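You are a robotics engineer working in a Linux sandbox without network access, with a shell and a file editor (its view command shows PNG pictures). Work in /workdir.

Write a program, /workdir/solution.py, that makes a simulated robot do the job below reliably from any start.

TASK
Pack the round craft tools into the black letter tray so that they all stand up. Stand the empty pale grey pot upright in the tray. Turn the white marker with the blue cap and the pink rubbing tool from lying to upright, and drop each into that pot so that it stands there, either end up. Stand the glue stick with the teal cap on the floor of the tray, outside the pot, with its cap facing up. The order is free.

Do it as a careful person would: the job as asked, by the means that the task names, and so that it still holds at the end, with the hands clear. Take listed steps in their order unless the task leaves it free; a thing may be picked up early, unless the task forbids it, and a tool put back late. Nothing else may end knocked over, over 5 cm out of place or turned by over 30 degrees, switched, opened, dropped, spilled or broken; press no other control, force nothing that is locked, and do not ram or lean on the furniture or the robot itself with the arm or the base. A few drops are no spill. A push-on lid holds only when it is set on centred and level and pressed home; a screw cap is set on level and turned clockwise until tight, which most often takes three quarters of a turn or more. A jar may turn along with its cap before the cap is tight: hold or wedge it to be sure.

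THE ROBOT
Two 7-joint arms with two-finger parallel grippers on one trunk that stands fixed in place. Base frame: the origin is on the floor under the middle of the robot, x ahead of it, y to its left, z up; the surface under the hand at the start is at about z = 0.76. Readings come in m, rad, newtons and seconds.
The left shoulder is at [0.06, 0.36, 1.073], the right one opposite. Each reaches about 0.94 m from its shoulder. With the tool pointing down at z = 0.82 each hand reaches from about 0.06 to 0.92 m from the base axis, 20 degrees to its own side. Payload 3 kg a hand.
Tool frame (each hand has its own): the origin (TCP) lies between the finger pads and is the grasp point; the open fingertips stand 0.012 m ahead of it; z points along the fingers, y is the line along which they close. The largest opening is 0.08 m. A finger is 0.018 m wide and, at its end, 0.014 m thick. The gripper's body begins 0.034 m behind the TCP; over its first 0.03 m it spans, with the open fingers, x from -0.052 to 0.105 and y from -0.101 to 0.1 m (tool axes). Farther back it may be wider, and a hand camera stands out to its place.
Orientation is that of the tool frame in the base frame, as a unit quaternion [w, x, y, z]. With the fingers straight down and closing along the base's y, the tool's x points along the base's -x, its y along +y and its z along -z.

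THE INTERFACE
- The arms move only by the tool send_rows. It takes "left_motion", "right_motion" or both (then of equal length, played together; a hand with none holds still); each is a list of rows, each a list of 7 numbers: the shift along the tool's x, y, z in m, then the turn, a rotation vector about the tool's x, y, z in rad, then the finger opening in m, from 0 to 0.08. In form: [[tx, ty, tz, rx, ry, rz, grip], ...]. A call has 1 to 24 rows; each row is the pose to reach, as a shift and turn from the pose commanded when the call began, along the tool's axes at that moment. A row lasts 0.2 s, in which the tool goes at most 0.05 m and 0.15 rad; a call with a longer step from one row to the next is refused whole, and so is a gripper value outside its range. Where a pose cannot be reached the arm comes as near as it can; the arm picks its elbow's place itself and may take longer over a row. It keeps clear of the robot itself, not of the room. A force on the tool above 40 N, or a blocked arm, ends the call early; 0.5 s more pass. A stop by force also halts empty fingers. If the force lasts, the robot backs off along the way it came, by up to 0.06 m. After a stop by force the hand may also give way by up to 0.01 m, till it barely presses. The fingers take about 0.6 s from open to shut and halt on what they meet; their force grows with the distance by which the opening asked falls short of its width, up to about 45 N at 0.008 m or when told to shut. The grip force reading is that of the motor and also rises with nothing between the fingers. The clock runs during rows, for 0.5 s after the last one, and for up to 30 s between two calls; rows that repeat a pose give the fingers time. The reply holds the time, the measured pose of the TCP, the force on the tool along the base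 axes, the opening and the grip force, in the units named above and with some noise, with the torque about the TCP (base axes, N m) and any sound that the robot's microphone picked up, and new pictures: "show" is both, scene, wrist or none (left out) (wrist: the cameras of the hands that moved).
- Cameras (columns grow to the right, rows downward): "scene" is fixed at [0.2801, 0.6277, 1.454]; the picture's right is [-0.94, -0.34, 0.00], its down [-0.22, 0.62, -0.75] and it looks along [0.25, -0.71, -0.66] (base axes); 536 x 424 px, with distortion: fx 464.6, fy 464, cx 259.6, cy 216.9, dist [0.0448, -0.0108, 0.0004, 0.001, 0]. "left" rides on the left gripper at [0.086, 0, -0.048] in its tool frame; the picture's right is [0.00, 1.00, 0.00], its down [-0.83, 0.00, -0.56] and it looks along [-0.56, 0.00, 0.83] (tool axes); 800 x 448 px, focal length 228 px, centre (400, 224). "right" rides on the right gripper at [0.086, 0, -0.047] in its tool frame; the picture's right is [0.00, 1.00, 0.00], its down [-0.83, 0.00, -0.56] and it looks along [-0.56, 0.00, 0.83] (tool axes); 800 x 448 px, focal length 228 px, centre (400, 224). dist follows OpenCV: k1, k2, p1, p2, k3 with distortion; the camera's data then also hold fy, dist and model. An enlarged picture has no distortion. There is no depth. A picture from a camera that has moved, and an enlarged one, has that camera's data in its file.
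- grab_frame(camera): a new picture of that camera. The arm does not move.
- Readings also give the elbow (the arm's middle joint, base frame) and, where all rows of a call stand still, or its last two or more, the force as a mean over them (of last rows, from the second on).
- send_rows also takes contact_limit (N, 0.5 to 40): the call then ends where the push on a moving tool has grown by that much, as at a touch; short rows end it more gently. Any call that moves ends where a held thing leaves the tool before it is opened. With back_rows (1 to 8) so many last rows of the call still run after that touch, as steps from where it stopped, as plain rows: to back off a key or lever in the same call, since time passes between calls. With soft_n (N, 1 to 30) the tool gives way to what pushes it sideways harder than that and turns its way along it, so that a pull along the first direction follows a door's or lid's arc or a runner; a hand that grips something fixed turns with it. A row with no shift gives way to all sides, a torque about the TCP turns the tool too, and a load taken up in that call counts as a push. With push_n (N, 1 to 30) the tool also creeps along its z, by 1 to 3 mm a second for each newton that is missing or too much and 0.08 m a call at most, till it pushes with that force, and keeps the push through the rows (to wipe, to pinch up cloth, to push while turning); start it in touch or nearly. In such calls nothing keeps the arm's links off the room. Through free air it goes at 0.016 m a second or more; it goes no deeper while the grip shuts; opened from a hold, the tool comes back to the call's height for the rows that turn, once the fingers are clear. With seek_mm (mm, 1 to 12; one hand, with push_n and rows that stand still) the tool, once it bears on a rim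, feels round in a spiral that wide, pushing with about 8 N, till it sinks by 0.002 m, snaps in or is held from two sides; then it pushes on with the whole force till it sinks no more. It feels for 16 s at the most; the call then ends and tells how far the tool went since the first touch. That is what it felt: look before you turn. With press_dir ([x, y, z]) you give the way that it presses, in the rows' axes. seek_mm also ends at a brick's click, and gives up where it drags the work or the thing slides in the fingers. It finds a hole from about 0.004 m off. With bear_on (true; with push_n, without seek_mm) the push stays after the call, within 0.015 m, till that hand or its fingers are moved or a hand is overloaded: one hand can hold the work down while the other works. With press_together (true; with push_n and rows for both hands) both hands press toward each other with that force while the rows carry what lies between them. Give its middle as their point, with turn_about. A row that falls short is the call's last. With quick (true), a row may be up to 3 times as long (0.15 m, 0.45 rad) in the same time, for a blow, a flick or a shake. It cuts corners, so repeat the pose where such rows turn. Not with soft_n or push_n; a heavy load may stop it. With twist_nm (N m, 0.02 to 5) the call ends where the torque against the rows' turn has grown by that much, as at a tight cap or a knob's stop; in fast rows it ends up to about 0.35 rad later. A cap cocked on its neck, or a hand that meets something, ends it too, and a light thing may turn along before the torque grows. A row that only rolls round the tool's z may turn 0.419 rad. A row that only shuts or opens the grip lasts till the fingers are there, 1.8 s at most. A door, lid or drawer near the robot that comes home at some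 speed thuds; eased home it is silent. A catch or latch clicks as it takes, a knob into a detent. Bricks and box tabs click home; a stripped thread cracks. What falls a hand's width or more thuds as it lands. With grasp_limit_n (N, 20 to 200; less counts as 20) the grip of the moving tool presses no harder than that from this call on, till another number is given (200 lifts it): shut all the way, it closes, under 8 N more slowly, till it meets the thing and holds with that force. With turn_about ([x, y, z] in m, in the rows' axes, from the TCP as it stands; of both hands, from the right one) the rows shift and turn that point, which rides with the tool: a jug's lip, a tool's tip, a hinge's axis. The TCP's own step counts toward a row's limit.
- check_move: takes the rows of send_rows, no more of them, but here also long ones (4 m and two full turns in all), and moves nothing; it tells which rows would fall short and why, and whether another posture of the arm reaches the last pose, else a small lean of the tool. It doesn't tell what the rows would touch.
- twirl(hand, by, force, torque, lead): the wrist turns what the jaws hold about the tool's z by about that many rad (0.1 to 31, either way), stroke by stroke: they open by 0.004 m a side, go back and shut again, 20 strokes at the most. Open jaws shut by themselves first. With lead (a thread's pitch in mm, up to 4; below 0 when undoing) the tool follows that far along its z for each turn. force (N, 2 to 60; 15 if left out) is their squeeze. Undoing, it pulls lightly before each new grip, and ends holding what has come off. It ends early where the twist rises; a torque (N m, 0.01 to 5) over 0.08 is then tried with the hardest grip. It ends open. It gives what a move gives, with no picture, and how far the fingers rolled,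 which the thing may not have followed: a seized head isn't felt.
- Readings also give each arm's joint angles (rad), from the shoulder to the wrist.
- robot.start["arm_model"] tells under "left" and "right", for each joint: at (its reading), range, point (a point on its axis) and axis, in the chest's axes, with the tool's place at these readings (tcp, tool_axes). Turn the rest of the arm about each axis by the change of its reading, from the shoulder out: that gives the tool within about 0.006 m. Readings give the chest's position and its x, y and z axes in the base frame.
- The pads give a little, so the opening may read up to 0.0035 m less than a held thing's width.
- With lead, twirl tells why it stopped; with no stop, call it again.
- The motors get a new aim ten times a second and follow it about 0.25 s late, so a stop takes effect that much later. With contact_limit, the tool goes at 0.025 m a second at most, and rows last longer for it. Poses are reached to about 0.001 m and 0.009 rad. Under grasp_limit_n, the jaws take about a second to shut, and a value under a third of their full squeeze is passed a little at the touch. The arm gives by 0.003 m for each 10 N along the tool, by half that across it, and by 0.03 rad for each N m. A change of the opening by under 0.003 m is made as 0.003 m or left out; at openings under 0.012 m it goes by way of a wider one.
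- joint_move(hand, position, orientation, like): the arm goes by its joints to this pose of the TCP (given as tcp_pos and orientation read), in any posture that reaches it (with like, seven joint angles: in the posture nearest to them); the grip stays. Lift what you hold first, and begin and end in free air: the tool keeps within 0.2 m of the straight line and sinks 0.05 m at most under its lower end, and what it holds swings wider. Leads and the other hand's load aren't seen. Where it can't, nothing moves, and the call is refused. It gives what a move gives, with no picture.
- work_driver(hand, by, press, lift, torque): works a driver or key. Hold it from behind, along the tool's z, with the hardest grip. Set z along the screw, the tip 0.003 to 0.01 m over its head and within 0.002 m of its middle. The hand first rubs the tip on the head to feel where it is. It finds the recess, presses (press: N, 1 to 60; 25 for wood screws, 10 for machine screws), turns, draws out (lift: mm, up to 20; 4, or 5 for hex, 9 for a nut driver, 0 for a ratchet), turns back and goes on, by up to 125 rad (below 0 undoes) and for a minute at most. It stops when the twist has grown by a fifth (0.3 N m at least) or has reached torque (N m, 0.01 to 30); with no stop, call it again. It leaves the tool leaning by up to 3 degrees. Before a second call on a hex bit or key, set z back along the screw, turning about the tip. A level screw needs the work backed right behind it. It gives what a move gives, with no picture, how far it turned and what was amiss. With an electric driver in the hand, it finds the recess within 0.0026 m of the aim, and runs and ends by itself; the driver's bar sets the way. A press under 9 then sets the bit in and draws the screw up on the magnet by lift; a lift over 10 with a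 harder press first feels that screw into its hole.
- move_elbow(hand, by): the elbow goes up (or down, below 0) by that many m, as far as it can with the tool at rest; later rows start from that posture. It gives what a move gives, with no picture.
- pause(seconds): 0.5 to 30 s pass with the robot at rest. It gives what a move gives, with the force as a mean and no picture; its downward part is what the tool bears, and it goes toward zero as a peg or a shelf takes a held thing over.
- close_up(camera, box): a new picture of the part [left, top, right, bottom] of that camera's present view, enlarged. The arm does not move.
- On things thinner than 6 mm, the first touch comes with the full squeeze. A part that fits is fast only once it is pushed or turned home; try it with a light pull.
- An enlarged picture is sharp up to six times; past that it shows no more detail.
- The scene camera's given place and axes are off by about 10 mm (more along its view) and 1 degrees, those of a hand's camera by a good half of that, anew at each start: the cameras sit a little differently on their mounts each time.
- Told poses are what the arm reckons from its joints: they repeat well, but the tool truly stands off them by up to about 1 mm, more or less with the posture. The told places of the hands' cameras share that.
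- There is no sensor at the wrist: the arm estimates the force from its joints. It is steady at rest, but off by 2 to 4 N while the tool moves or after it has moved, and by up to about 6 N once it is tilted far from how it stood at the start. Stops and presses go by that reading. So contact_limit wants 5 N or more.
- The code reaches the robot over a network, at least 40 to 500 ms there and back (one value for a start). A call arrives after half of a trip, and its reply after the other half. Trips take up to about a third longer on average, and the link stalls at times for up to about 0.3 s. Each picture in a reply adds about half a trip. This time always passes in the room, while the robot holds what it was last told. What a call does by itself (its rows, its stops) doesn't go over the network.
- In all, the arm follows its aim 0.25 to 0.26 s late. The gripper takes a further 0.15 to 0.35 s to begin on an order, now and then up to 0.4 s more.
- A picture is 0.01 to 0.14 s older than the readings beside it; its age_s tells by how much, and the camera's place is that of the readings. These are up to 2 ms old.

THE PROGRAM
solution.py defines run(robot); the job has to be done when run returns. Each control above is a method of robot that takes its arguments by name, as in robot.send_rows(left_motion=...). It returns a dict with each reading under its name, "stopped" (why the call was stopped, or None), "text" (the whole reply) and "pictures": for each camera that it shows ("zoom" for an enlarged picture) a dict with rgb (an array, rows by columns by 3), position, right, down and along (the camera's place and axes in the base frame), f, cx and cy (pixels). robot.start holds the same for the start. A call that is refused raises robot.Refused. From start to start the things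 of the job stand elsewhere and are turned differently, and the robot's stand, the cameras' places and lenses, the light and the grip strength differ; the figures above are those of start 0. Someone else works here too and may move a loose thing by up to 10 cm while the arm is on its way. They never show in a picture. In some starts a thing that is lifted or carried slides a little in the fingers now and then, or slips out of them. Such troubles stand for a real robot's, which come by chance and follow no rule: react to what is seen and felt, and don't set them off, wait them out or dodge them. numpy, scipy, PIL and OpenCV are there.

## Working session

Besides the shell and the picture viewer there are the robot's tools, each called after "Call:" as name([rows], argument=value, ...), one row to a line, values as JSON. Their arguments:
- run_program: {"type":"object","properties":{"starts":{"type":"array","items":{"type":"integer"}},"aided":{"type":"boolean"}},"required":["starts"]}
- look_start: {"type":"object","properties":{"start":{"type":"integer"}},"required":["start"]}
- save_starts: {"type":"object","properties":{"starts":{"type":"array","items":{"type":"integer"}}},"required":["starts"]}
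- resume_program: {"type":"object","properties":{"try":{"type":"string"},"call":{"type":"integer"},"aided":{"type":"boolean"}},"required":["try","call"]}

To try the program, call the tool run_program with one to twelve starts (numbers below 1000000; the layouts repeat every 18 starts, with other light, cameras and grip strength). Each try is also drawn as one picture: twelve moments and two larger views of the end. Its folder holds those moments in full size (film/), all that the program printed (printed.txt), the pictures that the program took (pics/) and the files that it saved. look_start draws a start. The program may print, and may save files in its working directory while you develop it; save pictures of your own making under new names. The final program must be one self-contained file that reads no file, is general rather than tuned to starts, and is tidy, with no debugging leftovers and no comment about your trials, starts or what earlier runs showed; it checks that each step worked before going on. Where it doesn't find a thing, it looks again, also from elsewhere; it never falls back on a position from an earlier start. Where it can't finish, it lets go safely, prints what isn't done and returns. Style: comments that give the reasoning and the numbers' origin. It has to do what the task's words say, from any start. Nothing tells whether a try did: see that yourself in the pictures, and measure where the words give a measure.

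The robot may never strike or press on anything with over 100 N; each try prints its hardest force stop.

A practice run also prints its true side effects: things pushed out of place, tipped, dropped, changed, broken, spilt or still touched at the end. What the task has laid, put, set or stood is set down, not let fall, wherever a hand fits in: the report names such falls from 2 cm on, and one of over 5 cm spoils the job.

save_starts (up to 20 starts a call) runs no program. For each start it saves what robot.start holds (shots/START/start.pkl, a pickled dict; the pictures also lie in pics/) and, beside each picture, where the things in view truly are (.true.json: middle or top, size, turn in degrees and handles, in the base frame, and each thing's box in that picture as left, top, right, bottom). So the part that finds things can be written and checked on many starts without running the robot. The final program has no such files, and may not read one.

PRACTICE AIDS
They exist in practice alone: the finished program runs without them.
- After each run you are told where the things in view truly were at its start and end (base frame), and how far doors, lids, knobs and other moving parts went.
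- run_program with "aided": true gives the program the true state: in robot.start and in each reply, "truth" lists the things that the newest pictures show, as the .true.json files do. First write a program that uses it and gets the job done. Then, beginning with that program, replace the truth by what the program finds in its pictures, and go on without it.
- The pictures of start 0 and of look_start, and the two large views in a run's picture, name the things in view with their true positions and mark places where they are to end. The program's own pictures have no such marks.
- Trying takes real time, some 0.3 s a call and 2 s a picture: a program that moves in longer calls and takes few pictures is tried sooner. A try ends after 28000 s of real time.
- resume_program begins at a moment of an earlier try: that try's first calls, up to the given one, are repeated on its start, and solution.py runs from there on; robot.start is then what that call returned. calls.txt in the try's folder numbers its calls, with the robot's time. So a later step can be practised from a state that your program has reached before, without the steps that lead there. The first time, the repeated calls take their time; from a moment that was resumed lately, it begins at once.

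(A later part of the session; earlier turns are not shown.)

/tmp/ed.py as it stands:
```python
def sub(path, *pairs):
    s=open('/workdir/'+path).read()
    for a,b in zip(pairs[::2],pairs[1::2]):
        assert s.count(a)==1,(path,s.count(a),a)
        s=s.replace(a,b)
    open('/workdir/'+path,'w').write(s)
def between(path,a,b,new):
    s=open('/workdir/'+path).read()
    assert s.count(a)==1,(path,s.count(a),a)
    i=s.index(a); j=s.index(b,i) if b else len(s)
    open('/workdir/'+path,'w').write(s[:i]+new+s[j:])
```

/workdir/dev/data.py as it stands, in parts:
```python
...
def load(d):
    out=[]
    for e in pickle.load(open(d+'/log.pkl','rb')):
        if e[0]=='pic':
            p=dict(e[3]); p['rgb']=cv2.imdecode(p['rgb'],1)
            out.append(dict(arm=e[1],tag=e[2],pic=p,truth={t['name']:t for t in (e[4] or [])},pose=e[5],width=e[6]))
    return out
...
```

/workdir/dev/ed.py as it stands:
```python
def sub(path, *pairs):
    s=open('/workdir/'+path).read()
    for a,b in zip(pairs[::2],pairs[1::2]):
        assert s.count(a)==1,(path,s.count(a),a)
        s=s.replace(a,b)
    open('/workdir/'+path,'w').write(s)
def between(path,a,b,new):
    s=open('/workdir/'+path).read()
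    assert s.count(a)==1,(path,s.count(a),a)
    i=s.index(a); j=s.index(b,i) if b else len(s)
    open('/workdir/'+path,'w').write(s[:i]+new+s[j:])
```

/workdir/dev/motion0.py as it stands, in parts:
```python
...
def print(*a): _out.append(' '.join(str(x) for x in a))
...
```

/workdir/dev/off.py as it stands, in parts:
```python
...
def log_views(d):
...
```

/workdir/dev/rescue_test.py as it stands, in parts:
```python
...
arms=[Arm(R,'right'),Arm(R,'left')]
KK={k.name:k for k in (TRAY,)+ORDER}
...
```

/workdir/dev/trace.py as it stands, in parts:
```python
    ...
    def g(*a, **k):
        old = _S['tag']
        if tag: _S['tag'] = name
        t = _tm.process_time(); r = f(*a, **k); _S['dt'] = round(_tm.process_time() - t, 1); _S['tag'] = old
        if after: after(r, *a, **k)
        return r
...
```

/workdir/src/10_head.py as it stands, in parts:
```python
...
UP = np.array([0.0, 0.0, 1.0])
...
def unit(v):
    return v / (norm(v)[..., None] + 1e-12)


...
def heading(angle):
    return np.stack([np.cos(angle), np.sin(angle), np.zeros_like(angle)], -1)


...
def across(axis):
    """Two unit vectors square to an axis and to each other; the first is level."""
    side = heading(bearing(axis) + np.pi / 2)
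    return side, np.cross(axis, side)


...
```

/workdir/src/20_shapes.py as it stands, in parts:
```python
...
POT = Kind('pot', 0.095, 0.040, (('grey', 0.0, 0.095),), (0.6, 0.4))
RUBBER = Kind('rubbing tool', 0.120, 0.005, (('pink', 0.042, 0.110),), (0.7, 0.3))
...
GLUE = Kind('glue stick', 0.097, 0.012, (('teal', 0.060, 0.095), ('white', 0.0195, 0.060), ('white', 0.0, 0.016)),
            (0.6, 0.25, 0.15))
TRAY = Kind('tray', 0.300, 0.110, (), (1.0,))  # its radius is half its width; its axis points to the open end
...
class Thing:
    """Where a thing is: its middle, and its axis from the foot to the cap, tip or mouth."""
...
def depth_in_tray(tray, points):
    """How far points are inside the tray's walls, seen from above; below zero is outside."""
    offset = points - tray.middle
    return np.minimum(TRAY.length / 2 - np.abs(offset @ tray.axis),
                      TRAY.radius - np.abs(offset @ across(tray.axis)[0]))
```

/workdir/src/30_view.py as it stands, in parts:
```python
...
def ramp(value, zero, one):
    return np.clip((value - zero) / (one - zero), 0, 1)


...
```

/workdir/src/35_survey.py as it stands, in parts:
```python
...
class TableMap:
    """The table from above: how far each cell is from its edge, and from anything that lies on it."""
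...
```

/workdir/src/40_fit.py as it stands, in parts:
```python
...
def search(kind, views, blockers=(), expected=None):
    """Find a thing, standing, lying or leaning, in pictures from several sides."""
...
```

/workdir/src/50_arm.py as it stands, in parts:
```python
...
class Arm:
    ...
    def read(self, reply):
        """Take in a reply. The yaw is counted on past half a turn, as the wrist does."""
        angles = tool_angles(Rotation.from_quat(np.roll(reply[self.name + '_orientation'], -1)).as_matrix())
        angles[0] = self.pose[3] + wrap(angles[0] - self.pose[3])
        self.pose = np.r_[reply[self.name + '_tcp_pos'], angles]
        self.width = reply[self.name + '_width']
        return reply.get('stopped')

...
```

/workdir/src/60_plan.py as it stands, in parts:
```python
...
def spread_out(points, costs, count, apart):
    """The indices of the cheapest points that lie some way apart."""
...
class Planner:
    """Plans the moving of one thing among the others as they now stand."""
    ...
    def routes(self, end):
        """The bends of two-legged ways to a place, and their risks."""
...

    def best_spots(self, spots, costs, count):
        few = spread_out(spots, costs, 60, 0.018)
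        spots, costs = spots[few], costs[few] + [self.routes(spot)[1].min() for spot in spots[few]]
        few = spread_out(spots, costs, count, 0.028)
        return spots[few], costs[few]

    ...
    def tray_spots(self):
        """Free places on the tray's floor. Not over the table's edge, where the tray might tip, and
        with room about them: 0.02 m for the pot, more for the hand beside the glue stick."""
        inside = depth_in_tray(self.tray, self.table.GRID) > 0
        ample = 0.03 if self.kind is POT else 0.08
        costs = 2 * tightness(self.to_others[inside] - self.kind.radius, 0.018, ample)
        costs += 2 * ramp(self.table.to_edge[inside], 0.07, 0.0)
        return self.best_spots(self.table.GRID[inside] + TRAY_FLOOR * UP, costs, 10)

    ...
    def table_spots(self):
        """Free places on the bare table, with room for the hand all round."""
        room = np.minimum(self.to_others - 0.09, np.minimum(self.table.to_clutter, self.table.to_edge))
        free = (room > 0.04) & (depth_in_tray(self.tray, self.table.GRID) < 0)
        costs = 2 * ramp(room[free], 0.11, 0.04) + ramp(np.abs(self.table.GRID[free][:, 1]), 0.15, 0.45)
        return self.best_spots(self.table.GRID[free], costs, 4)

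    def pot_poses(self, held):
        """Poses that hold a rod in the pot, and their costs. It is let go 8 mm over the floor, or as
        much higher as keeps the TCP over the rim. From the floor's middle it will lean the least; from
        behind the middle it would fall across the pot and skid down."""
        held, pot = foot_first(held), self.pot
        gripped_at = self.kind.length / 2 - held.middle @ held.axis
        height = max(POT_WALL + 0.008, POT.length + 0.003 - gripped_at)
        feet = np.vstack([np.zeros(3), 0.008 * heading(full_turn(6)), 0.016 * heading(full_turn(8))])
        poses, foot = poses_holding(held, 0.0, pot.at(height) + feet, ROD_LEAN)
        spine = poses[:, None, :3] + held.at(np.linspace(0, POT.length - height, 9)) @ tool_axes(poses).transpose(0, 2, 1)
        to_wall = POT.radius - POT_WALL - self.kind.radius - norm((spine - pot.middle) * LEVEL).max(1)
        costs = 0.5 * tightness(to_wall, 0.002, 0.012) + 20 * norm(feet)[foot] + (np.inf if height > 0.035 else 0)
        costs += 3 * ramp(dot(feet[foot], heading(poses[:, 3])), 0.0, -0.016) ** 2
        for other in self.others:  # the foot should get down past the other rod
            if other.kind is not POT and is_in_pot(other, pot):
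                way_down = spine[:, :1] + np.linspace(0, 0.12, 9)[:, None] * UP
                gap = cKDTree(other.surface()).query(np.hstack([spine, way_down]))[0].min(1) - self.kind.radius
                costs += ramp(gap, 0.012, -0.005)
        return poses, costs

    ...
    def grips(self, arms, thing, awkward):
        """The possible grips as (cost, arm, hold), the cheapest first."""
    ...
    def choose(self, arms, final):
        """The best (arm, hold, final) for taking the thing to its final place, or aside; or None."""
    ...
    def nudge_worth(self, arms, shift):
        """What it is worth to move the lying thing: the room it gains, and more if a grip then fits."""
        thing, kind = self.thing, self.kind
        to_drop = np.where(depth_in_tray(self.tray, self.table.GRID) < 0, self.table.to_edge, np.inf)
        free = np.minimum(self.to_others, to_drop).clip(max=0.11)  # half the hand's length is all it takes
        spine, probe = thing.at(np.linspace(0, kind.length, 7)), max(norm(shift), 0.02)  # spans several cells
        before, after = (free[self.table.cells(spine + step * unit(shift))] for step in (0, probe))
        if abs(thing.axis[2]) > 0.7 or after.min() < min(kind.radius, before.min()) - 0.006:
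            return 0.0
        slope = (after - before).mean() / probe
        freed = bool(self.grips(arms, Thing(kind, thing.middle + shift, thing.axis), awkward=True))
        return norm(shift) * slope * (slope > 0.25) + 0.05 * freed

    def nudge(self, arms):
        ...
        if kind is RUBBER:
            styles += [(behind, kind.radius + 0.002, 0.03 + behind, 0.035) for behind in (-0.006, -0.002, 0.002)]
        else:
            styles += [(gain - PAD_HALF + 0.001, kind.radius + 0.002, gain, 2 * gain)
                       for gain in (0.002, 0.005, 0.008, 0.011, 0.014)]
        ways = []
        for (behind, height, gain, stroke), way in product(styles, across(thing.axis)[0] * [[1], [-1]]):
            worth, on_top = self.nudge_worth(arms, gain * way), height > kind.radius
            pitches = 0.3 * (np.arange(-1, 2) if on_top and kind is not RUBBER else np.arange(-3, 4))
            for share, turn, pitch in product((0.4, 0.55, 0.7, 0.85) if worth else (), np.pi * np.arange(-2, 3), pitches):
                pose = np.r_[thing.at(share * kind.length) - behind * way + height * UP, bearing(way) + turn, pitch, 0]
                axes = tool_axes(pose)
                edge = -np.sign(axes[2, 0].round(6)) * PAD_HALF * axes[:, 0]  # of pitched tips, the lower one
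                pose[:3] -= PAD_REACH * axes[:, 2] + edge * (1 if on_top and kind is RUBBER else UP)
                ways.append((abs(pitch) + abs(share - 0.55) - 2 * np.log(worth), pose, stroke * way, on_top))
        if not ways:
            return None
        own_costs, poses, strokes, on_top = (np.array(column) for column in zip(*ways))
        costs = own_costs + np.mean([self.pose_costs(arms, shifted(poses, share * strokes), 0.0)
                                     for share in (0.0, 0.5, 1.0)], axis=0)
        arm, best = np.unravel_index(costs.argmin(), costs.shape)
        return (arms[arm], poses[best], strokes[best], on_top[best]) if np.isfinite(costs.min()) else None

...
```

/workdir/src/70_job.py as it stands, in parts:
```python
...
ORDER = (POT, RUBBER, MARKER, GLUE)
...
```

Call:
run_program(starts=[58,62,57,59,42], aided=true)

```text
start 58: the program ran to its end; ended at 1154 s after 684 calls; force stops 0; side effects: none; picture: runs/010_start58/film.png
truly, at the start (base frame, m): brush pot middle [0.536, 0.164, 0.807], turned 92.0 degrees; tray top [0.496, -0.41, 0.764], turned 17.0 degrees; marker pen middle [0.575, 0.277, 0.769], turned 132.0 degrees; burnisher middle [0.819, 0.028, 0.772], turned -140.0 degrees; glue stick middle [0.498, -0.045, 0.808], turned -81.0 degrees; letter tray middle [0.496, -0.41, 0.792], turned 17.0 degrees
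truly, at the end (base frame, m): brush pot middle [0.485, -0.481, 0.811], turned 8.0 degrees; tray top [0.493, -0.412, 0.764], turned 17.0 degrees; marker pen middle [0.468, -0.475, 0.835], turned -25.0 degrees; burnisher middle [0.509, -0.39, 0.769], turned 135.0 degrees; glue stick middle [0.515, -0.316, 0.812], turned -76.0 degrees; letter tray middle [0.493, -0.412, 0.792], turned 17.0 degrees
truly, parts that move: glue gun trigger slides from 0 (shut) to 12 (open) mm: -0 at the start, -0 to -0 on the way, -0 at the end; glue gun switch slides from 0 (shut) to 8 (open) mm: 0 at the start, 0 to 0 on the way, 0 at the end; loaded glue stick slides from 0 (shut) to 50 (open) mm: 0 at the start, 0 to 0 on the way, 0 at the end
Not standing in place: rubbing tool.
tries [3, 20, 2, 1] cpu 146 lean [87, 16]

start 62: the program ran to its end; ended at 558 s after 290 calls; force stops 0; side effects: none; picture: runs/010_start62/film.png
truly, at the start (base frame, m): brush pot middle [0.569, 0.142, 0.807], turned 8.0 degrees; tray top [0.474, -0.325, 0.764], turned 103.0 degrees; marker pen middle [0.513, 0.295, 0.769], turned -114.0 degrees; burnisher middle [0.769, 0.078, 0.772], turned -140.0 degrees; glue stick middle [0.412, -0.142, 0.808], turned 21.0 degrees; white backing board middle [0.733, 0.268, 0.761], turned -77.0 degrees; spent backing paper middle [0.762, 0.234, 0.763], its own corners [[0.734, 0.248, 0.763], [0.732, 0.222, 0.763], [0.79, 0.225, 0.763], [0.792, 0.241, 0.763]], 100% lying open; bare wood plaque middle [0.71, 0.47, 0.766], turned -87.0 degrees; printout middle [0.801, 0.304, 0.763], its own corners [[0.741, 0.379, 0.763], [0.744, 0.227, 0.763], [0.86, 0.229, 0.763], [0.857, 0.381, 0.761]], 100% lying open; lid middle [0.91,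 0.4, 0.839], turned -100.0 degrees; small leaf transfer middle [0.782, -0.194, 0.76], its own corners [[0.746, -0.188, 0.76], [0.769, -0.205, 0.76], [0.796, -0.204, 0.76], [0.818, -0.186, 0.76]], 100% lying open; glue gun switch middle [0.685, -0.44, 0.792], slid to 0.0 (shut 0.0, open 0.008); letter tray middle [0.474, -0.325, 0.792], turned 103.0 degrees; paint brush middle [0.815, 0.47, 0.767], turned 88.0 degrees; glue gun trigger middle [0.72, -0.408, 0.775], slid to -0.0 (shut 0.0, open 0.012); hot glue gun middle [0.72, -0.405, 0.775], turned -90.0 degrees
truly, at the end (base frame, m): brush pot middle [0.541, -0.315, 0.811], turned 4.0 degrees; tray top [0.473, -0.323, 0.764], turned 103.0 degrees; marker pen middle [0.527, -0.299, 0.835], turned 109.0 degrees; burnisher middle [0.564, -0.307, 0.827], turned -1.0 degrees; glue stick middle [0.441, -0.294, 0.812], turned 124.0 degrees
truly, parts that move: glue gun switch slides from 0 (shut) to 8 (open) mm: 0 at the start, 0 to 0 on the way, 0 at the end; glue gun trigger slides from 0 (shut) to 12 (open) mm: -0 at the start, -0 to -0 on the way, -0 at the end; loaded glue stick slides from 0 (shut) to 50 (open) mm: 0 at the start, 0 to 0 on the way, 0 at the end
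All four things stand in the tray.
tries [1, 1, 3, 3] cpu 49 lean [9, 11]

start 57: the program ran to its end; ended at 1422 s after 837 calls; force stops 0; side effects: glue stick tipped; picture: runs/010_start57/film.png
truly, at the start (base frame, m): brush pot middle [0.465, 0.043, 0.807], turned 100.0 degrees; tray top [0.445, -0.373, 0.764], turned -165.0 degrees; marker pen middle [0.431, 0.364, 0.769], turned 50.0 degrees; burnisher middle [0.769, 0.078, 0.772], turned -140.0 degrees; glue stick middle [0.381, 0.12, 0.808], turned 152.0 degrees; white backing board middle [0.733, 0.268, 0.761], turned -77.0 degrees; spent backing paper middle [0.762, 0.234, 0.763], its own corners [[0.734, 0.248, 0.763], [0.732, 0.222, 0.763], [0.79, 0.225, 0.763], [0.792, 0.241, 0.763]], 100% lying open; printout middle [0.801, 0.304, 0.763], its own corners [[0.741, 0.379, 0.763], [0.744, 0.227, 0.763], [0.86, 0.229, 0.763], [0.857, 0.381, 0.761]], 100% lying open; lid middle [0.91, 0.4, 0.839], turned -100.0 degrees; olive sprig transfer middle [0.79, 0.113, 0.767], its own corners [[0.79, 0.126, 0.767], [0.754, 0.097, 0.767], [0.823, 0.111, 0.767], [0.828, 0.13, 0.767]], 100% lying open; bare wood plaque middle [0.71, 0.47, 0.766], turned -87.0 degrees; letter tray middle [0.445, -0.373, 0.792], turned -165.0 degrees; chalk paint pot middle [0.91, 0.4, 0.801], turned -100.0 degrees; paint brush middle [0.815, 0.47, 0.767], turned 88.0 degrees
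truly, at the end (base frame, m): brush pot middle [0.409, -0.305, 0.811], turned 100.0 degrees; tray top [0.445, -0.373, 0.764], turned -165.0 degrees; marker pen middle [0.421, -0.318, 0.834], turned -71.0 degrees; burnisher middle [0.392, -0.318, 0.827], turned -148.0 degrees; glue stick middle [0.478, -0.372, 0.777], turned 126.0 degrees; old wood plaque middle [0.7, 0.665, 0.766], turned -94.0 degrees
truly, parts that move: glue gun trigger slides from 0 (shut) to 12 (open) mm: -0 at the start, -0 to -0 on the way, -0 at the end; loaded glue stick slides from 0 (shut) to 50 (open) mm: 0 at the start, 0 to 0 on the way, 0 at the end; glue gun switch slides from 0 (shut) to 8 (open) mm: 0 at the start, 0 to 0 on the way, 0 at the end
Not standing in place: glue stick.
tries [2, 9, 2, 20] cpu 301 lean [11, 19]

start 59: the program ran to its end; ended at 426 s after 254 calls; force stops 0; side effects: none; picture: runs/010_start59/film.png
truly, at the start (base frame, m): brush pot middle [0.589, 0.035, 0.807], turned -164.0 degrees; tray top [0.456, -0.209, 0.764], turned 92.0 degrees; marker pen middle [0.392, 0.038, 0.769], turned -112.0 degrees; burnisher middle [0.769, 0.078, 0.772], turned -140.0 degrees; glue stick middle [0.505, 0.017, 0.808], turned -97.0 degrees; letter tray middle [0.456, -0.209, 0.792], turned 92.0 degrees; glue gun switch middle [0.685, -0.44, 0.792], slid to 0.0 (shut 0.0, open 0.008); glue gun trigger middle [0.72, -0.408, 0.775], slid to -0.0 (shut 0.0, open 0.012); hot glue gun middle [0.72, -0.405, 0.775], turned -90.0 degrees; small leaf transfer middle [0.782, -0.194, 0.76], its own corners [[0.746, -0.188, 0.76], [0.769, -0.205, 0.76], [0.796, -0.204, 0.76], [0.818, -0.186, 0.76]], 100% lying open; silicone glue mat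 middle [0.725, -0.42, 0.761], turned -88.0 degrees; loaded glue stick middle [0.685, -0.473, 0.776], slid to 0.0 (shut 0.0, open 0.05); large leaf transfer middle [0.836, -0.215, 0.76], its own corners [[0.819, -0.19, 0.76], [0.804, -0.215, 0.76], [0.851, -0.242, 0.76], [0.871, -0.216, 0.76]], 100% lying open; wooden heart middle [0.872, -0.301, 0.762], turned -70.0 degrees; wooden star middle [0.887, -0.365, 0.762], turned -98.0 degrees; white backing board middle [0.733, 0.268, 0.761], turned -77.0 degrees
truly, at the end (base frame, m): brush pot middle [0.404, -0.188, 0.811], turned -72.0 degrees; tray top [0.454, -0.208, 0.764], turned 92.0 degrees; marker pen middle [0.408, -0.174, 0.835], turned 166.0 degrees; burnisher middle [0.388, -0.203, 0.826], turned -153.0 degrees; glue stick middle [0.519, -0.18, 0.812], turned -97.0 degrees; old wood plaque middle [0.7, 0.665, 0.766], turned -94.0 degrees
truly, parts that move: glue gun switch slides from 0 (shut) to 8 (open) mm: 0 at the start, 0 to 0 on the way, 0 at the end; glue gun trigger slides from 0 (shut) to 12 (open) mm: -0 at the start, -0 to -0 on the way, -0 at the end; loaded glue stick slides from 0 (shut) to 50 (open) mm: 0 at the start, 0 to 0 on the way, 0 at the end
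All four things stand in the tray.
tries [2, 1, 3, 1] cpu 46 lean [12, 3]

start 42: the program ran to its end; ended at 1309 s after 604 calls; force stops 0; side effects: none; picture: runs/010_start42/film.png
truly, at the start (base frame, m): brush pot middle [0.485, 0.033, 0.807], turned -106.0 degrees; tray top [0.415, -0.327, 0.764], turned 149.0 degrees; marker pen middle [0.432, 0.294, 0.769], turned -64.0 degrees; burnisher middle [0.719, 0.128, 0.772], turned -140.0 degrees; glue stick middle [0.307, 0.055, 0.808], turned -90.0 degrees; glue gun switch middle [0.635, -0.39, 0.792], slid to 0.0 (shut 0.0, open 0.008); glue gun trigger middle [0.67, -0.358, 0.775], slid to -0.0 (shut 0.0, open 0.012); hot glue gun middle [0.67, -0.355, 0.775], turned -90.0 degrees; small leaf transfer middle [0.732, -0.144, 0.76], its own corners [[0.696, -0.139, 0.76], [0.719, -0.155, 0.76], [0.746, -0.154, 0.76], [0.768, -0.136, 0.76]], 100% lying open; silicone glue mat middle [0.675, -0.37, 0.761], turned -88.0 degrees; white backing board middle [0.683, 0.318, 0.761], turned -77.0 degrees; loaded glue stick middle [0.635, -0.423, 0.776], slid to 0.0 (shut 0.0, open 0.05); spent backing paper middle [0.712, 0.284, 0.763], its own corners [[0.684, 0.298, 0.763], [0.682, 0.272, 0.763], [0.74, 0.274, 0.763], [0.742, 0.29, 0.763]], 100% lying open; large leaf transfer middle [0.786, -0.165, 0.76], its own corners [[0.769, -0.14, 0.76], [0.754, -0.165, 0.76], [0.801, -0.192, 0.76], [0.82, -0.167, 0.76]], 100% lying open; letter tray middle [0.415, -0.327, 0.792], turned 149.0 degrees; olive sprig transfer middle [0.74, 0.163, 0.767], its own corners [[0.74, 0.176, 0.767], [0.704, 0.147, 0.767], [0.774, 0.161, 0.767], [0.778, 0.18, 0.767]], 100% lying open
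truly, at the end (base frame, m): brush pot middle [0.449, -0.264, 0.811], turned -139.0 degrees; tray top [0.413, -0.334, 0.764], turned 149.0 degrees; marker pen middle [0.439, -0.266, 0.83], turned 61.0 degrees; burnisher middle [0.453, -0.274, 0.815], turned 0.0 degrees; glue stick middle [0.524, -0.277, 0.812], turned -72.0 degrees; old wood plaque middle [0.65, 0.715, 0.766], turned -94.0 degrees; bare wood plaque middle [0.66, 0.52, 0.766], turned -87.0 degrees
truly, parts that move: glue gun switch slides from 0 (shut) to 8 (open) mm: 0 at the start, 0 to 0 on the way, 0 at the end; glue gun trigger slides from 0 (shut) to 12 (open) mm: -0 at the start, -0 to -0 on the way, -0 at the end; loaded glue stick slides from 0 (shut) to 50 (open) mm: 0 at the start, 0 to 0 on the way, 0 at the end
All four things stand in the tray.
tries [2, 1, 5, 14] cpu 184 lean [32, 30]
```

```bash
cd /workdir && python dev/brief.py runs/010_start58 | cut -c1-150 | head -48
```

```text
== runs/010_start58
 34.9 CHOOSE pot ('right', ([.559, .135, .84 , .698, . , .]), .029, .0)
 62.6 #12 track pot [.535 .17 .807] tilt 0 yaw 0 sc .32 ERR [-1 6 0] tilt 0 z [.76, .855] was .34/.76
 82.3 DROPPED pot
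 93.4 CHOOSE pot ('left', ([.413, -.357, .847, -2.793, . , .]), .029, .0)
 100.2 REFUSED left [.413 -.357 1.] it found no way there; nothing moved
 148.8 CHOOSE rubbing tool ('left', ([.799, .02 , .782, -2.458, .559, .]), .034, .05)
 177.6 STOP fell short short by [.118 .009 .027 .153 .003 .001] {'step': .035} [.1, 1.5, -.3] [.894, 1.456, .599, .421, -.703, .784, -2.978]
 197.5 #31 inhand d [1. -. -2.] .14 rub [.69 .012 .799] tilt 98 yaw 60 sc .51 ERR [5 -2 3] tilt 2 z [.789, .804]
 204.7 DELIVER aside True
 220.0 CHOOSE rubbing tool ('left', ([.705, .025, .773, .795, .642, .]), .034, .05)
 249.1 DROPPED rubbing tool
 267.0 NUDGE rubbing tool None
 267.0 ASIDE pot .7 s ('left', ([.432, -.331, .847, -1.92 , . , .]), .029, .0)
 303.4 DELIVER aside True
 320.9 NUDGE rubbing tool ('right', ([.547, -.35 , .787, -2.417, .9 , .]), ([-.018, -.016, .]), np.False_)
 356.4 NUDGE rubbing tool ('right', ([.529, -.367, .791, -2.395, .6 , .]), ([-.026, -.024, .]), np.True_)
 394.9 NUDGE rubbing tool ('right', ([.528, -.366, .791, -2.395, .6 , .]), ([-.026, -.024, .]), np.True_)
 432.3 NUDGE rubbing tool ('right', ([.497, -.396, .792, .76 , .3 , .]), ([-.025, -.024, .]), np.True_)
 469.2 NUDGE rubbing tool ('right', ([.496, -.396, .793, .764, .3 , .]), ([-.025, -.024, .]), np.True_)
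 504.0 NUDGE rubbing tool ('right', ([.496, -.397, .793, .769, .3 , .]), ([-.025, -.024, .]), np.True_)
 538.3 NUDGE rubbing tool ('right', ([.492, -.399, .791, .77 , .3 , .]), ([-.025, -.024, .]), np.True_)
 573.0 NUDGE rubbing tool ('right', ([.467, -.424, .791, .772, .3 , .]), ([.025, .024, -.]), np.True_)
 607.8 NUDGE rubbing tool ('right', ([.476, -.415, .791, .793, .3 , .]), ([.025, .025, -.]), np.True_)
 642.7 NUDGE rubbing tool ('right', ([.464, -.426, .783, .774, .3 , .]), ([.017, .017, -.]), np.False_)
 679.3 NUDGE rubbing tool ('right', ([.478, -.412, .784, .79 , .3 , .]), ([.017, .017, -.]), np.False_)
 715.1 NUDGE rubbing tool ('right', ([.497, -.393, .792, .791, .3 , .]), ([-.025, -.025, .]), np.True_)
 751.4 NUDGE rubbing tool ('right', ([.497, -.393, .791, .801, .3 , .]), ([-.024, -.025, .]), np.True_)
 787.1 NUDGE rubbing tool ('right', ([.497, -.393, .791, .8 , .3 , .]), ([-.024, -.025, .]), np.True_)
 824.1 NUDGE rubbing tool ('right', ([.498, -.393, .792, .796, .3 , .]), ([-.024, -.025, .]), np.True_)
 858.1 NUDGE rubbing tool ('right', ([.497, -.393, .79 , .787, .3 , .]), ([-.025, -.025, .]), np.True_)
 893.5 NUDGE rubbing tool ('right', ([.497, -.394, .792, .806, .3 , .]), ([-.024, -.025, .]), np.True_)
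 927.9 CHOOSE pot ('right', ([.708, -.024, .84 , .524, . , .]), .029, .0)
 941.5 #175 track pot [.69 .017 .807] tilt 0 yaw 0 sc .32 ERR [0 7 0] tilt 0 z [.76, .855] was .33/.77
 972.7 CHOOSE glue stick ('right', ([.497, -.044, .843, 3.316, -.925, .]), .048, .05)
 983.8 #182 track glu [.504 -.042 .81] tilt 0 yaw 0 sc .36 ERR [6 3 2] tilt 0 z [.76, .857] was .27/.42
1022.4 ASIDE marker 1.1 s ('left', ([.604, .242, .774, -.843, .639, -.]), .042, .05)
1058.5 DELIVER aside True
1072.3 CHOOSE marker ('right', ([.473, .122, .773, 3.657, .786, .]), .042, .2)
1133.6 #208 search mar [.465 -.472 .835] tilt 164 yaw -25 sc .42 ERR [-3 3 0] tilt 74 z [.767, .903] seen 4
1147.8 #212 search mar [.465 -.472 .835] tilt 164 yaw -26 sc .41 ERR [-3 3 0] tilt 74 z [.767, .903] seen 4
1147.8 #212 search glu [.514 -.311 .813] tilt 0 yaw 0 sc .62 ERR [-1 5 1] tilt 0 z [.764, .861] seen 4
```

```bash
cd /workdir && python dev/brief.py runs/010_start57 | cut -c1-140 | sed -n '/CHOOSE glue/,$p' | grep -v 'search [rm]' | head -34; python dev/brief.py runs/010_start42 | cut -c1-140 | sed -n '/CHOOSE marker/,$p' | grep -v 'search rub' | head -50
```

```text
 590.0 CHOOSE glue stick ('right', ([.38 , .119, .842, 1.745, -.925, -.]), .048, .05)
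 626.1 DROPPED glue stick
 638.3 NUDGE glue stick ('right', ([.424, -.358, .808, 2.187, -.3 , .]), ([.013, -.018, .]), np.True_)
 681.0 NUDGE glue stick ('right', ([.464, -.34 , .805, -.943, .3 , .]), ([.002, -.003, .]), np.True_)
 720.3 NUDGE glue stick ('right', ([.465, -.34 , .804, -.948, .3 , .]), ([.002, -.003, .]), np.True_)
 761.0 NUDGE glue stick ('right', ([.464, -.34 , .804, -.936, .3 , .]), ([.002, -.003, .]), np.True_)
 798.5 NUDGE glue stick ('right', ([.464, -.34 , .806, -.933, .3 , .]), ([.002, -.003, .]), np.True_)
 835.0 NUDGE glue stick ('right', ([.465, -.339, .804, -.93 , .3 , .]), ([.002, -.003, .]), np.True_)
 876.7 NUDGE glue stick ('right', ([.465, -.339, .806, -.944, .3 , .]), ([.002, -.003, .]), np.True_)
 916.0 NUDGE glue stick ('right', ([.464, -.339, .805, -.919, .3 , .]), ([.002, -.003, .]), np.True_)
 958.3 NUDGE glue stick ('right', ([.465, -.339, .804, -.919, .3 , .]), ([.002, -.003, .]), np.True_)
1001.1 NUDGE glue stick ('right', ([.465, -.34 , .805, -.948, .3 , .]), ([.002, -.003, .]), np.True_)
1043.7 NUDGE glue stick ('right', ([.464, -.34 , .805, -.923, .3 , .]), ([.002, -.003, .]), np.True_)
1081.8 NUDGE glue stick ('right', ([.465, -.339, .805, -.926, .3 , .]), ([.002, -.003, .]), np.True_)
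1124.4 NUDGE glue stick ('right', ([.464, -.339, .807, -.939, .3 , .]), ([.002, -.003, .]), np.True_)
1164.2 NUDGE glue stick ('right', ([.464, -.339, .805, -.919, .3 , .]), ([.002, -.003, .]), np.True_)
1201.9 NUDGE glue stick ('right', ([.465, -.34 , .805, -.944, .3 , .]), ([.006, -.008, .]), np.True_)
1239.8 NUDGE glue stick ('right', ([.462, -.338, .806, -.925, .3 , .]), ([.006, -.008, .]), np.True_)
1282.4 NUDGE glue stick ('right', ([.464, -.338, .805, -.938, .3 , .]), ([.009, -.013, .]), np.True_)
1321.9 NUDGE glue stick ('right', ([.466, -.342, .806, -.942, .3 , .]), ([.016, -.023, .]), np.True_)
1337.4 #245 track glu [.46 -.348 .778] tilt 92 yaw -144 sc .29 ERR [-2 2 1] tilt 90 z [.76, .793] was .33/.69
1341.2 #246 track glu [.46 -.348 .778] tilt 92 yaw -144 sc .29 ERR [-2 2 1] tilt 90 z [.76, .793] was .13/.17
1343.5 #247 track glu [.46 -.348 .778] tilt 92 yaw -144 sc .29 ERR [-2 2 1] tilt 90 z [.76, .793] was .00/.00
1361.8 NUDGE glue stick ('right', ([.474, -.352, .806, -.943, .3 , .]), ([.016, -.023, .]), np.True_)
 183.0 CHOOSE marker ('right', ([.453, .254, .774, -1.112, .642, .]), .042, .05)
 222.5 DROPPED marker
 239.8 NUDGE marker ('right', ([.488, -.385, .797, -.631, . , .]), ([-.023, .017, .]), np.True_)
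 282.5 ASIDE marker .5 s ('right', ([.454, -.399, .786, -2.068, .318, .368]), .026, 1.57)
 307.4 grip .0139 None
 309.1 #46 inhand d [1. -. -9.] .22 mar [.482 -.365 .814] tilt 79 yaw 59 sc .36 ERR [-1 -3 10] tilt 87 z [.793, .815]
 327.4 #47 inhand d [. . 13.] .27 mar [.565 .029 .787] tilt 105 yaw -45 sc .42 ERR [0 -1 0] tilt 71 z [.76, .814]
 329.9 SLIP
 351.8 CHOOSE marker ('right', ([.53 , .05 , .775, 2.138, .628, -.]), .042, .05)
 408.0 #60 search mar [.414 -.244 .829] tilt 172 yaw -133 sc .37 ERR [-30 7 -4] tilt 103 z [.766, .9] seen 4
 408.0 CHOOSE marker ('right', ([.419, -.239, .874, .995, .146, .026]), .042, .03)
 420.4 #61 track mar [.414 -.244 .829] tilt 172 yaw -133 sc .37 ERR [-30 7 -4] tilt 103 z [.766, .9] was .32/.84
 425.1 #62 track mar [.414 -.244 .829] tilt 172 yaw -133 sc .37 ERR [-30 7 -4] tilt 103 z [.766, .9] was .27/.77
 428.3 #63 track mar [.414 -.244 .829] tilt 172 yaw -133 sc .37 ERR [-30 7 -4] tilt 102 z [.766, .9] was .23/.76
 434.5 #64 inhand d [-. -. -2.] .0 mar [.414 -.244 .858] tilt 171 yaw -133 sc .28 ERR [-5 -7 -5] tilt 91 z [.795, .931]
 439.1 #65 inhand d [-8. . -.] .17 mar [.467 -.251 .946] tilt 180 yaw 149 sc .36 ERR [-2 1 -5] tilt 93 z [.883, 1.02]
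 442.0 #66 inhand d [-. . 1.] .0 mar [.426 -.243 .939] tilt 170 yaw -165 sc .36 ERR [-3 0 -6] tilt 101 z [.876, 1.013]
 466.1 CHOOSE glue stick ('right', ([.307, .055, .842, 2.269, -.925, -.]), .048, .05)
 491.9 #74 inhand d [-. -. -.] .0 glu [.305 .054 .838] tilt 0 yaw 79 sc .29 ERR [-1 0 0] tilt 1 z [.79, .887]
 511.4 DROPPED glue stick
 526.7 NUDGE glue stick ('right', ([.419, -.307, .805, 1.304, -.3 , .]), ([-.007, -.027, .]), np.True_)
 572.9 NUDGE glue stick ('right', ([.401, -.315, .805, 1.301, -.3 , .]), ([-.001, -.004, .]), np.True_)
 620.6 #92 search mar [.418 -.243 .832] tilt 178 yaw -97 sc .42 ERR [-2 0 -3] tilt 90 z [.768, .903] seen 4
 620.6 NUDGE glue stick ('right', ([.404, -.304, .805, 1.309, -.3 , .]), ([-.007, -.027, .]), np.True_)
 670.2 #99 search mar [.425 -.277 .827] tilt 167 yaw 48 sc .38 ERR [11 -22 -3] tilt 60 z [.766, .894] seen 4
 670.2 NUDGE glue stick ('right', ([.375, -.301, .809, -1.837, .3 , .]), ([-.004, -.015, .]), np.True_)
 719.6 #106 search mar [.422 -.279 .827] tilt 170 yaw 54 sc .39 ERR [8 -24 -3] tilt 60 z [.766, .894] seen 4
 719.6 NUDGE glue stick ('right', ([.374, -.303, .808, -1.851, .3 , .]), ([-.008, -.027, .]), np.True_)
 770.2 #113 search mar [.421 -.278 .826] tilt 165 yaw 61 sc .40 ERR [9 -20 -4] tilt 60 z [.767, .894] seen 4
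 770.2 NUDGE glue stick ('right', ([.373, -.306, .806, -1.821, .3 , .]), ([-.005, -.021, .]), np.True_)
 819.7 #120 search mar [.417 -.279 .827] tilt 168 yaw 75 sc .43 ERR [5 -21 -3] tilt 60 z [.767, .894] seen 4
 819.7 NUDGE glue stick ('right', ([.372, -.311, .805, -1.848, .3 , .]), ([-.008, -.027, .]), np.True_)
 873.6 #127 search mar [.417 -.275 .827] tilt 165 yaw 77 sc .40 ERR [5 -17 -3] tilt 60 z [.767, .894] seen 4
 873.6 NUDGE glue stick ('right', ([.367, -.328, .804, -1.834, .3 , .]), ([-.007, -.027, .]), np.True_)
 901.4 #130 track glu [.4 -.341 .777] tilt 91 yaw 163 sc .28 ERR [-1 -2 0] tilt 90 z [.76, .793] was .22/.36
 925.6 NUDGE glue stick ('right', ([.363, -.339, .806, -1.853, .3 , .]), ([-.008, -.027, .]), np.True_)
 974.7 NUDGE glue stick None
 974.7 ASIDE pot .6 s ('left', ([.382, -.243, .845, -1.745, . , .]), .029, .0)
1003.1 STOP stopped in row 8 (left hand): the force on the tool changed by as much short by [. -. .006 .002 .004 .008] {'step': .005, 'conta
1003.1 PICK FAILED
1023.6 #147 search mar [.436 -.285 .826] tilt 159 yaw 17 sc .34 ERR [23 -27 -4] tilt 60 z [.767, .893] seen 4
1023.6 NUDGE glue stick None
1023.6 ASIDE pot .6 s ('left', ([.387, -.232, .856, -2.094, . , .]), .029, .5)
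1072.1 DELIVER aside True
1089.8 ASIDE glue stick 2.6 s ('right', ([.411, -.372, .784, -.348, .37 , -.187]), .048, .67)
1136.4 DELIVER aside True
1159.6 CHOOSE pot ('left', ([.516, .029, .853, .873, . , .]), .029, .5)
1187.1 #169 inhand d [. . 1.] .0 pot [.546 .006 .838] tilt 0 yaw -121 sc .28 ERR [1 -1 1] tilt 0 z [.79, .885]
1219.2 #174 search mar [.436 -.266 .827] tilt 30 yaw -118 sc .42 ERR [-3 0 -3] tilt 60 z [.767, .893] seen 4
1219.2 CHOOSE glue stick ('right', ([.426, .176, .775, -.509, .651, .]), .048, .05)
```

```bash
cd /workdir && cat > /tmp/t.py <<'EOF'
src=open('dev/rescue_test.py').read().split('rng=')[0]; exec(src)
T0,md=pickle.load(open('/tmp/worlds.pkl','rb'))[0]
m=TableMap.__new__(TableMap); m.__dict__.update(md)
tray=Thing(TRAY,np.array([.493,-.412,.76]),heading(np.radians(-73.)));side=across(tray.axis)[0]
hb=hand_boxes
for name,sh in (('now',0),('slim',.002)):
  def hand_boxes(o):
    b=hb(o); b[6:8,0,1]+=sh; b[6:8,1,1]-=sh; return b
  for k in (RUBBER,GLUE):
   for ang in (0,15,28,45):
    s=''
    for v in np.arange(-.06,.061,.006):
        t=Thing(k,tray.middle+v*side+UP*(.004+k.radius),heading(np.radians(107.+ang)))
        s+='#' if Planner(k,{TRAY:tray,k:t},m,[]).grips(arms[:1],t,True) else '.'
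    print(name,k.name[:3],ang,s)
EOF
time python /tmp/t.py; sed -n '/^def search_pot/,/^def sightings/p' src/40_fit.py
```

```text
now rub 0 .....####.#..........
now rub 15 .....#####...........
now rub 28 ....###########......
now rub 45 #####################
now glu 0 #########.#.#.#######
now glu 15 ##########..#########
now glu 28 #####################
now glu 45 #####################
slim rub 0 .....####.#..........
slim rub 15 .....#########.......
slim rub 28 ....###########......
slim rub 45 #####################
slim glu 0 #########.#.#.#######
slim glu 15 #####################
slim glu 28 #####################
slim glu 45 #####################
def search_pot(kind, views, pot):
    """The best fit of a rod that stands in the pot, where the other rod may hide most of it."""
    def rate(middle, axis):
        misplaced = (ramp(norm((middle - pot.middle) * LEVEL), 0.03, 0.05) + ramp(np.abs(axis[:, 2]), 0.8, 0.5)
                     + ramp(np.abs(underside(kind, middle, axis) - 0.006), 0.005, 0.05))
        return score(kind, middle, axis, views, [pot]) - misplaced

    foot, rim = (pot.at(along) + RANDOM.uniform(-0.03, 0.03, (600, 3)) * LEVEL for along in (POT_WALL, POT.length))
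    upward = unit(rim - foot)
    return refine(kind, foot + upward * kind.length / 2, upward * RANDOM.choice([-1, 1], (600, 1)), rate, ANY_WAY)


def sightings(thing, views):
real	1m9.617s
user	1m9.069s
sys	0m0.623s
```

```bash
cd /workdir && cat > /tmp/e.py <<'EOF'
exec(open('dev/ed.py').read())
p='src/60_plan.py'
between(p,'''        """Free places on the bare table''','''    def pot_poses''','''        """Free places on the bare table, if possible with room for the hand all round."""
        to_bounds = np.minimum(self.table.to_clutter, self.table.to_edge)
        free = (to_bounds > 0.04) & (self.to_others > 0.08) & (depth_in_tray(self.tray, self.table.GRID) < 0)
        room, spots = np.minimum(self.to_others - 0.09, to_bounds)[free], self.table.GRID[free]
        return self.best_spots(spots, 3 * ramp(room, 0.11, 0.0) + ramp(np.abs(spots[:, 1]), 0.15, 0.45), 8, 0.06)

''')
sub(p,'''    def best_spots(self, spots, costs, count):
        few = spread_out(spots, costs, 60, 0.018)
        spots, costs = spots[few], costs[few] + [self.routes(spot)[1].min() for spot in spots[few]]
        few = spread_out(spots, costs, count, 0.028)
''','''    def best_spots(self, spots, costs, count, apart):
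        """A few of the cheapest spots, counting the risk of the way there."""
        few = spread_out(spots, costs, 60, 0.65 * apart)
        spots, costs = spots[few], costs[few] + [self.routes(spot)[1].min() for spot in spots[few]]
        few = spread_out(spots, costs, count, apart)
''')
sub(p,'TRAY_FLOOR * UP, costs, 10)','TRAY_FLOOR * UP, costs, 10, 0.028)')
sub(p,'''        freed = bool(self.grips(arms, Thing(kind, thing.middle + shift, thing.axis), awkward=True))
''','''        freed = all(self.grips(arms, Thing(kind, thing.middle + shift + error * unit(shift), thing.axis), awkward=True)
                    for error in (-0.003, 0.003))
''')
sub(p,'''                ways.append((abs(pitch) + abs(share - 0.55) - 2 * np.log(worth), pose, stroke * way, on_top))
''','''                cost = abs(pitch) + abs(share - 0.55) + 2 * dragging - 2 * np.log(worth)  # a drag often slips off
                ways.append((cost, pose, stroke * way, on_top))
''')
sub(p,'''            pitches = 0.3 * (np.arange(-1, 2) if on_top and kind is not RUBBER else np.arange(-3, 4))
''','''            dragging = on_top and kind is RUBBER
            pitches = 0.3 * (np.arange(-1, 2) if on_top and not dragging else np.arange(-3, 4))
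''')
sub(p,'(1 if on_top and kind is RUBBER else UP)','(1 if dragging else UP)')
EOF
cat > /tmp/t.py <<'EOF'
src=open('dev/rescue_test.py').read().split('KK=')[0]; exec(src)
d='runs/010_start58'
if not os.path.exists('/tmp/w58.pkl'):
    L=pickle.load(open(d+'/log.pkl','rb')); pickle.dump(L[:10]+L[-1:],open('/tmp/log.pkl','wb')); del L
    S=log_views('/tmp'); T={k:search(k,S) for k in (TRAY,)+ORDER}; m=TableMap(S,list(T.values()))
    pickle.dump(({k.name:(t.middle,t.axis) for k,t in T.items()},m.__dict__),open('/tmp/w58.pkl','wb'))
T0,md=pickle.load(open('/tmp/w58.pkl','rb')); KK={k.name:k for k in (TRAY,)+ORDER}
m=TableMap.__new__(TableMap); m.__dict__.update(md); T={KK[n]:Thing(KK[n],*v) for n,v in T0.items()}
T[POT]=Thing(POT,np.array([.69,.017,.807]),UP); T[RUBBER]=Thing(RUBBER,np.array([.49,-.41,.769]),heading(np.radians(135.)))
P=Planner(RUBBER,T,m,[]); G=P.grips(arms,T[RUBBER],True); print(len(G),{g[1].name for g in G}); print(np.c_[P.table_spots]); print(P.choose(arms,False))
EOF
python /tmp/t.py; python /tmp/e.py; python /tmp/t.py | cut -c1-200
```

```text
14 {'right'}
[[ 1.07 -0.02  0.76  1.5 ]
 [ 1.04 -0.02  0.76  1.51]
 [ 1.1   0.01  0.76  1.53]
 [ 1.06  0.01  0.76  1.54]]
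None
14 {'right'}
[[ 1.04 -0.02  0.76  1.51]
 [ 1.02  0.07  0.76  2.23]
 [ 0.99  0.15  0.76  2.23]
 [ 0.73 -0.24  0.76  2.3 ]
 [ 0.57 -0.72  0.76  2.38]
 [ 1.1   0.04  0.76  2.39]
 [ 0.47  0.13  0.76  2.39]
 [ 0.7  -0.17  0.76  2.42]]
(<__main__.Arm object at 0x7f5fc719f0e0>, Hold(pose=array([ 0.48, -0.4 ,  0.78, -0.79,  0.35,  0.  ]), opening=0.034, held=Thing(kind=Kind(name='rubbing tool', length=0.12, radius=0.005, bands=(('pink
```

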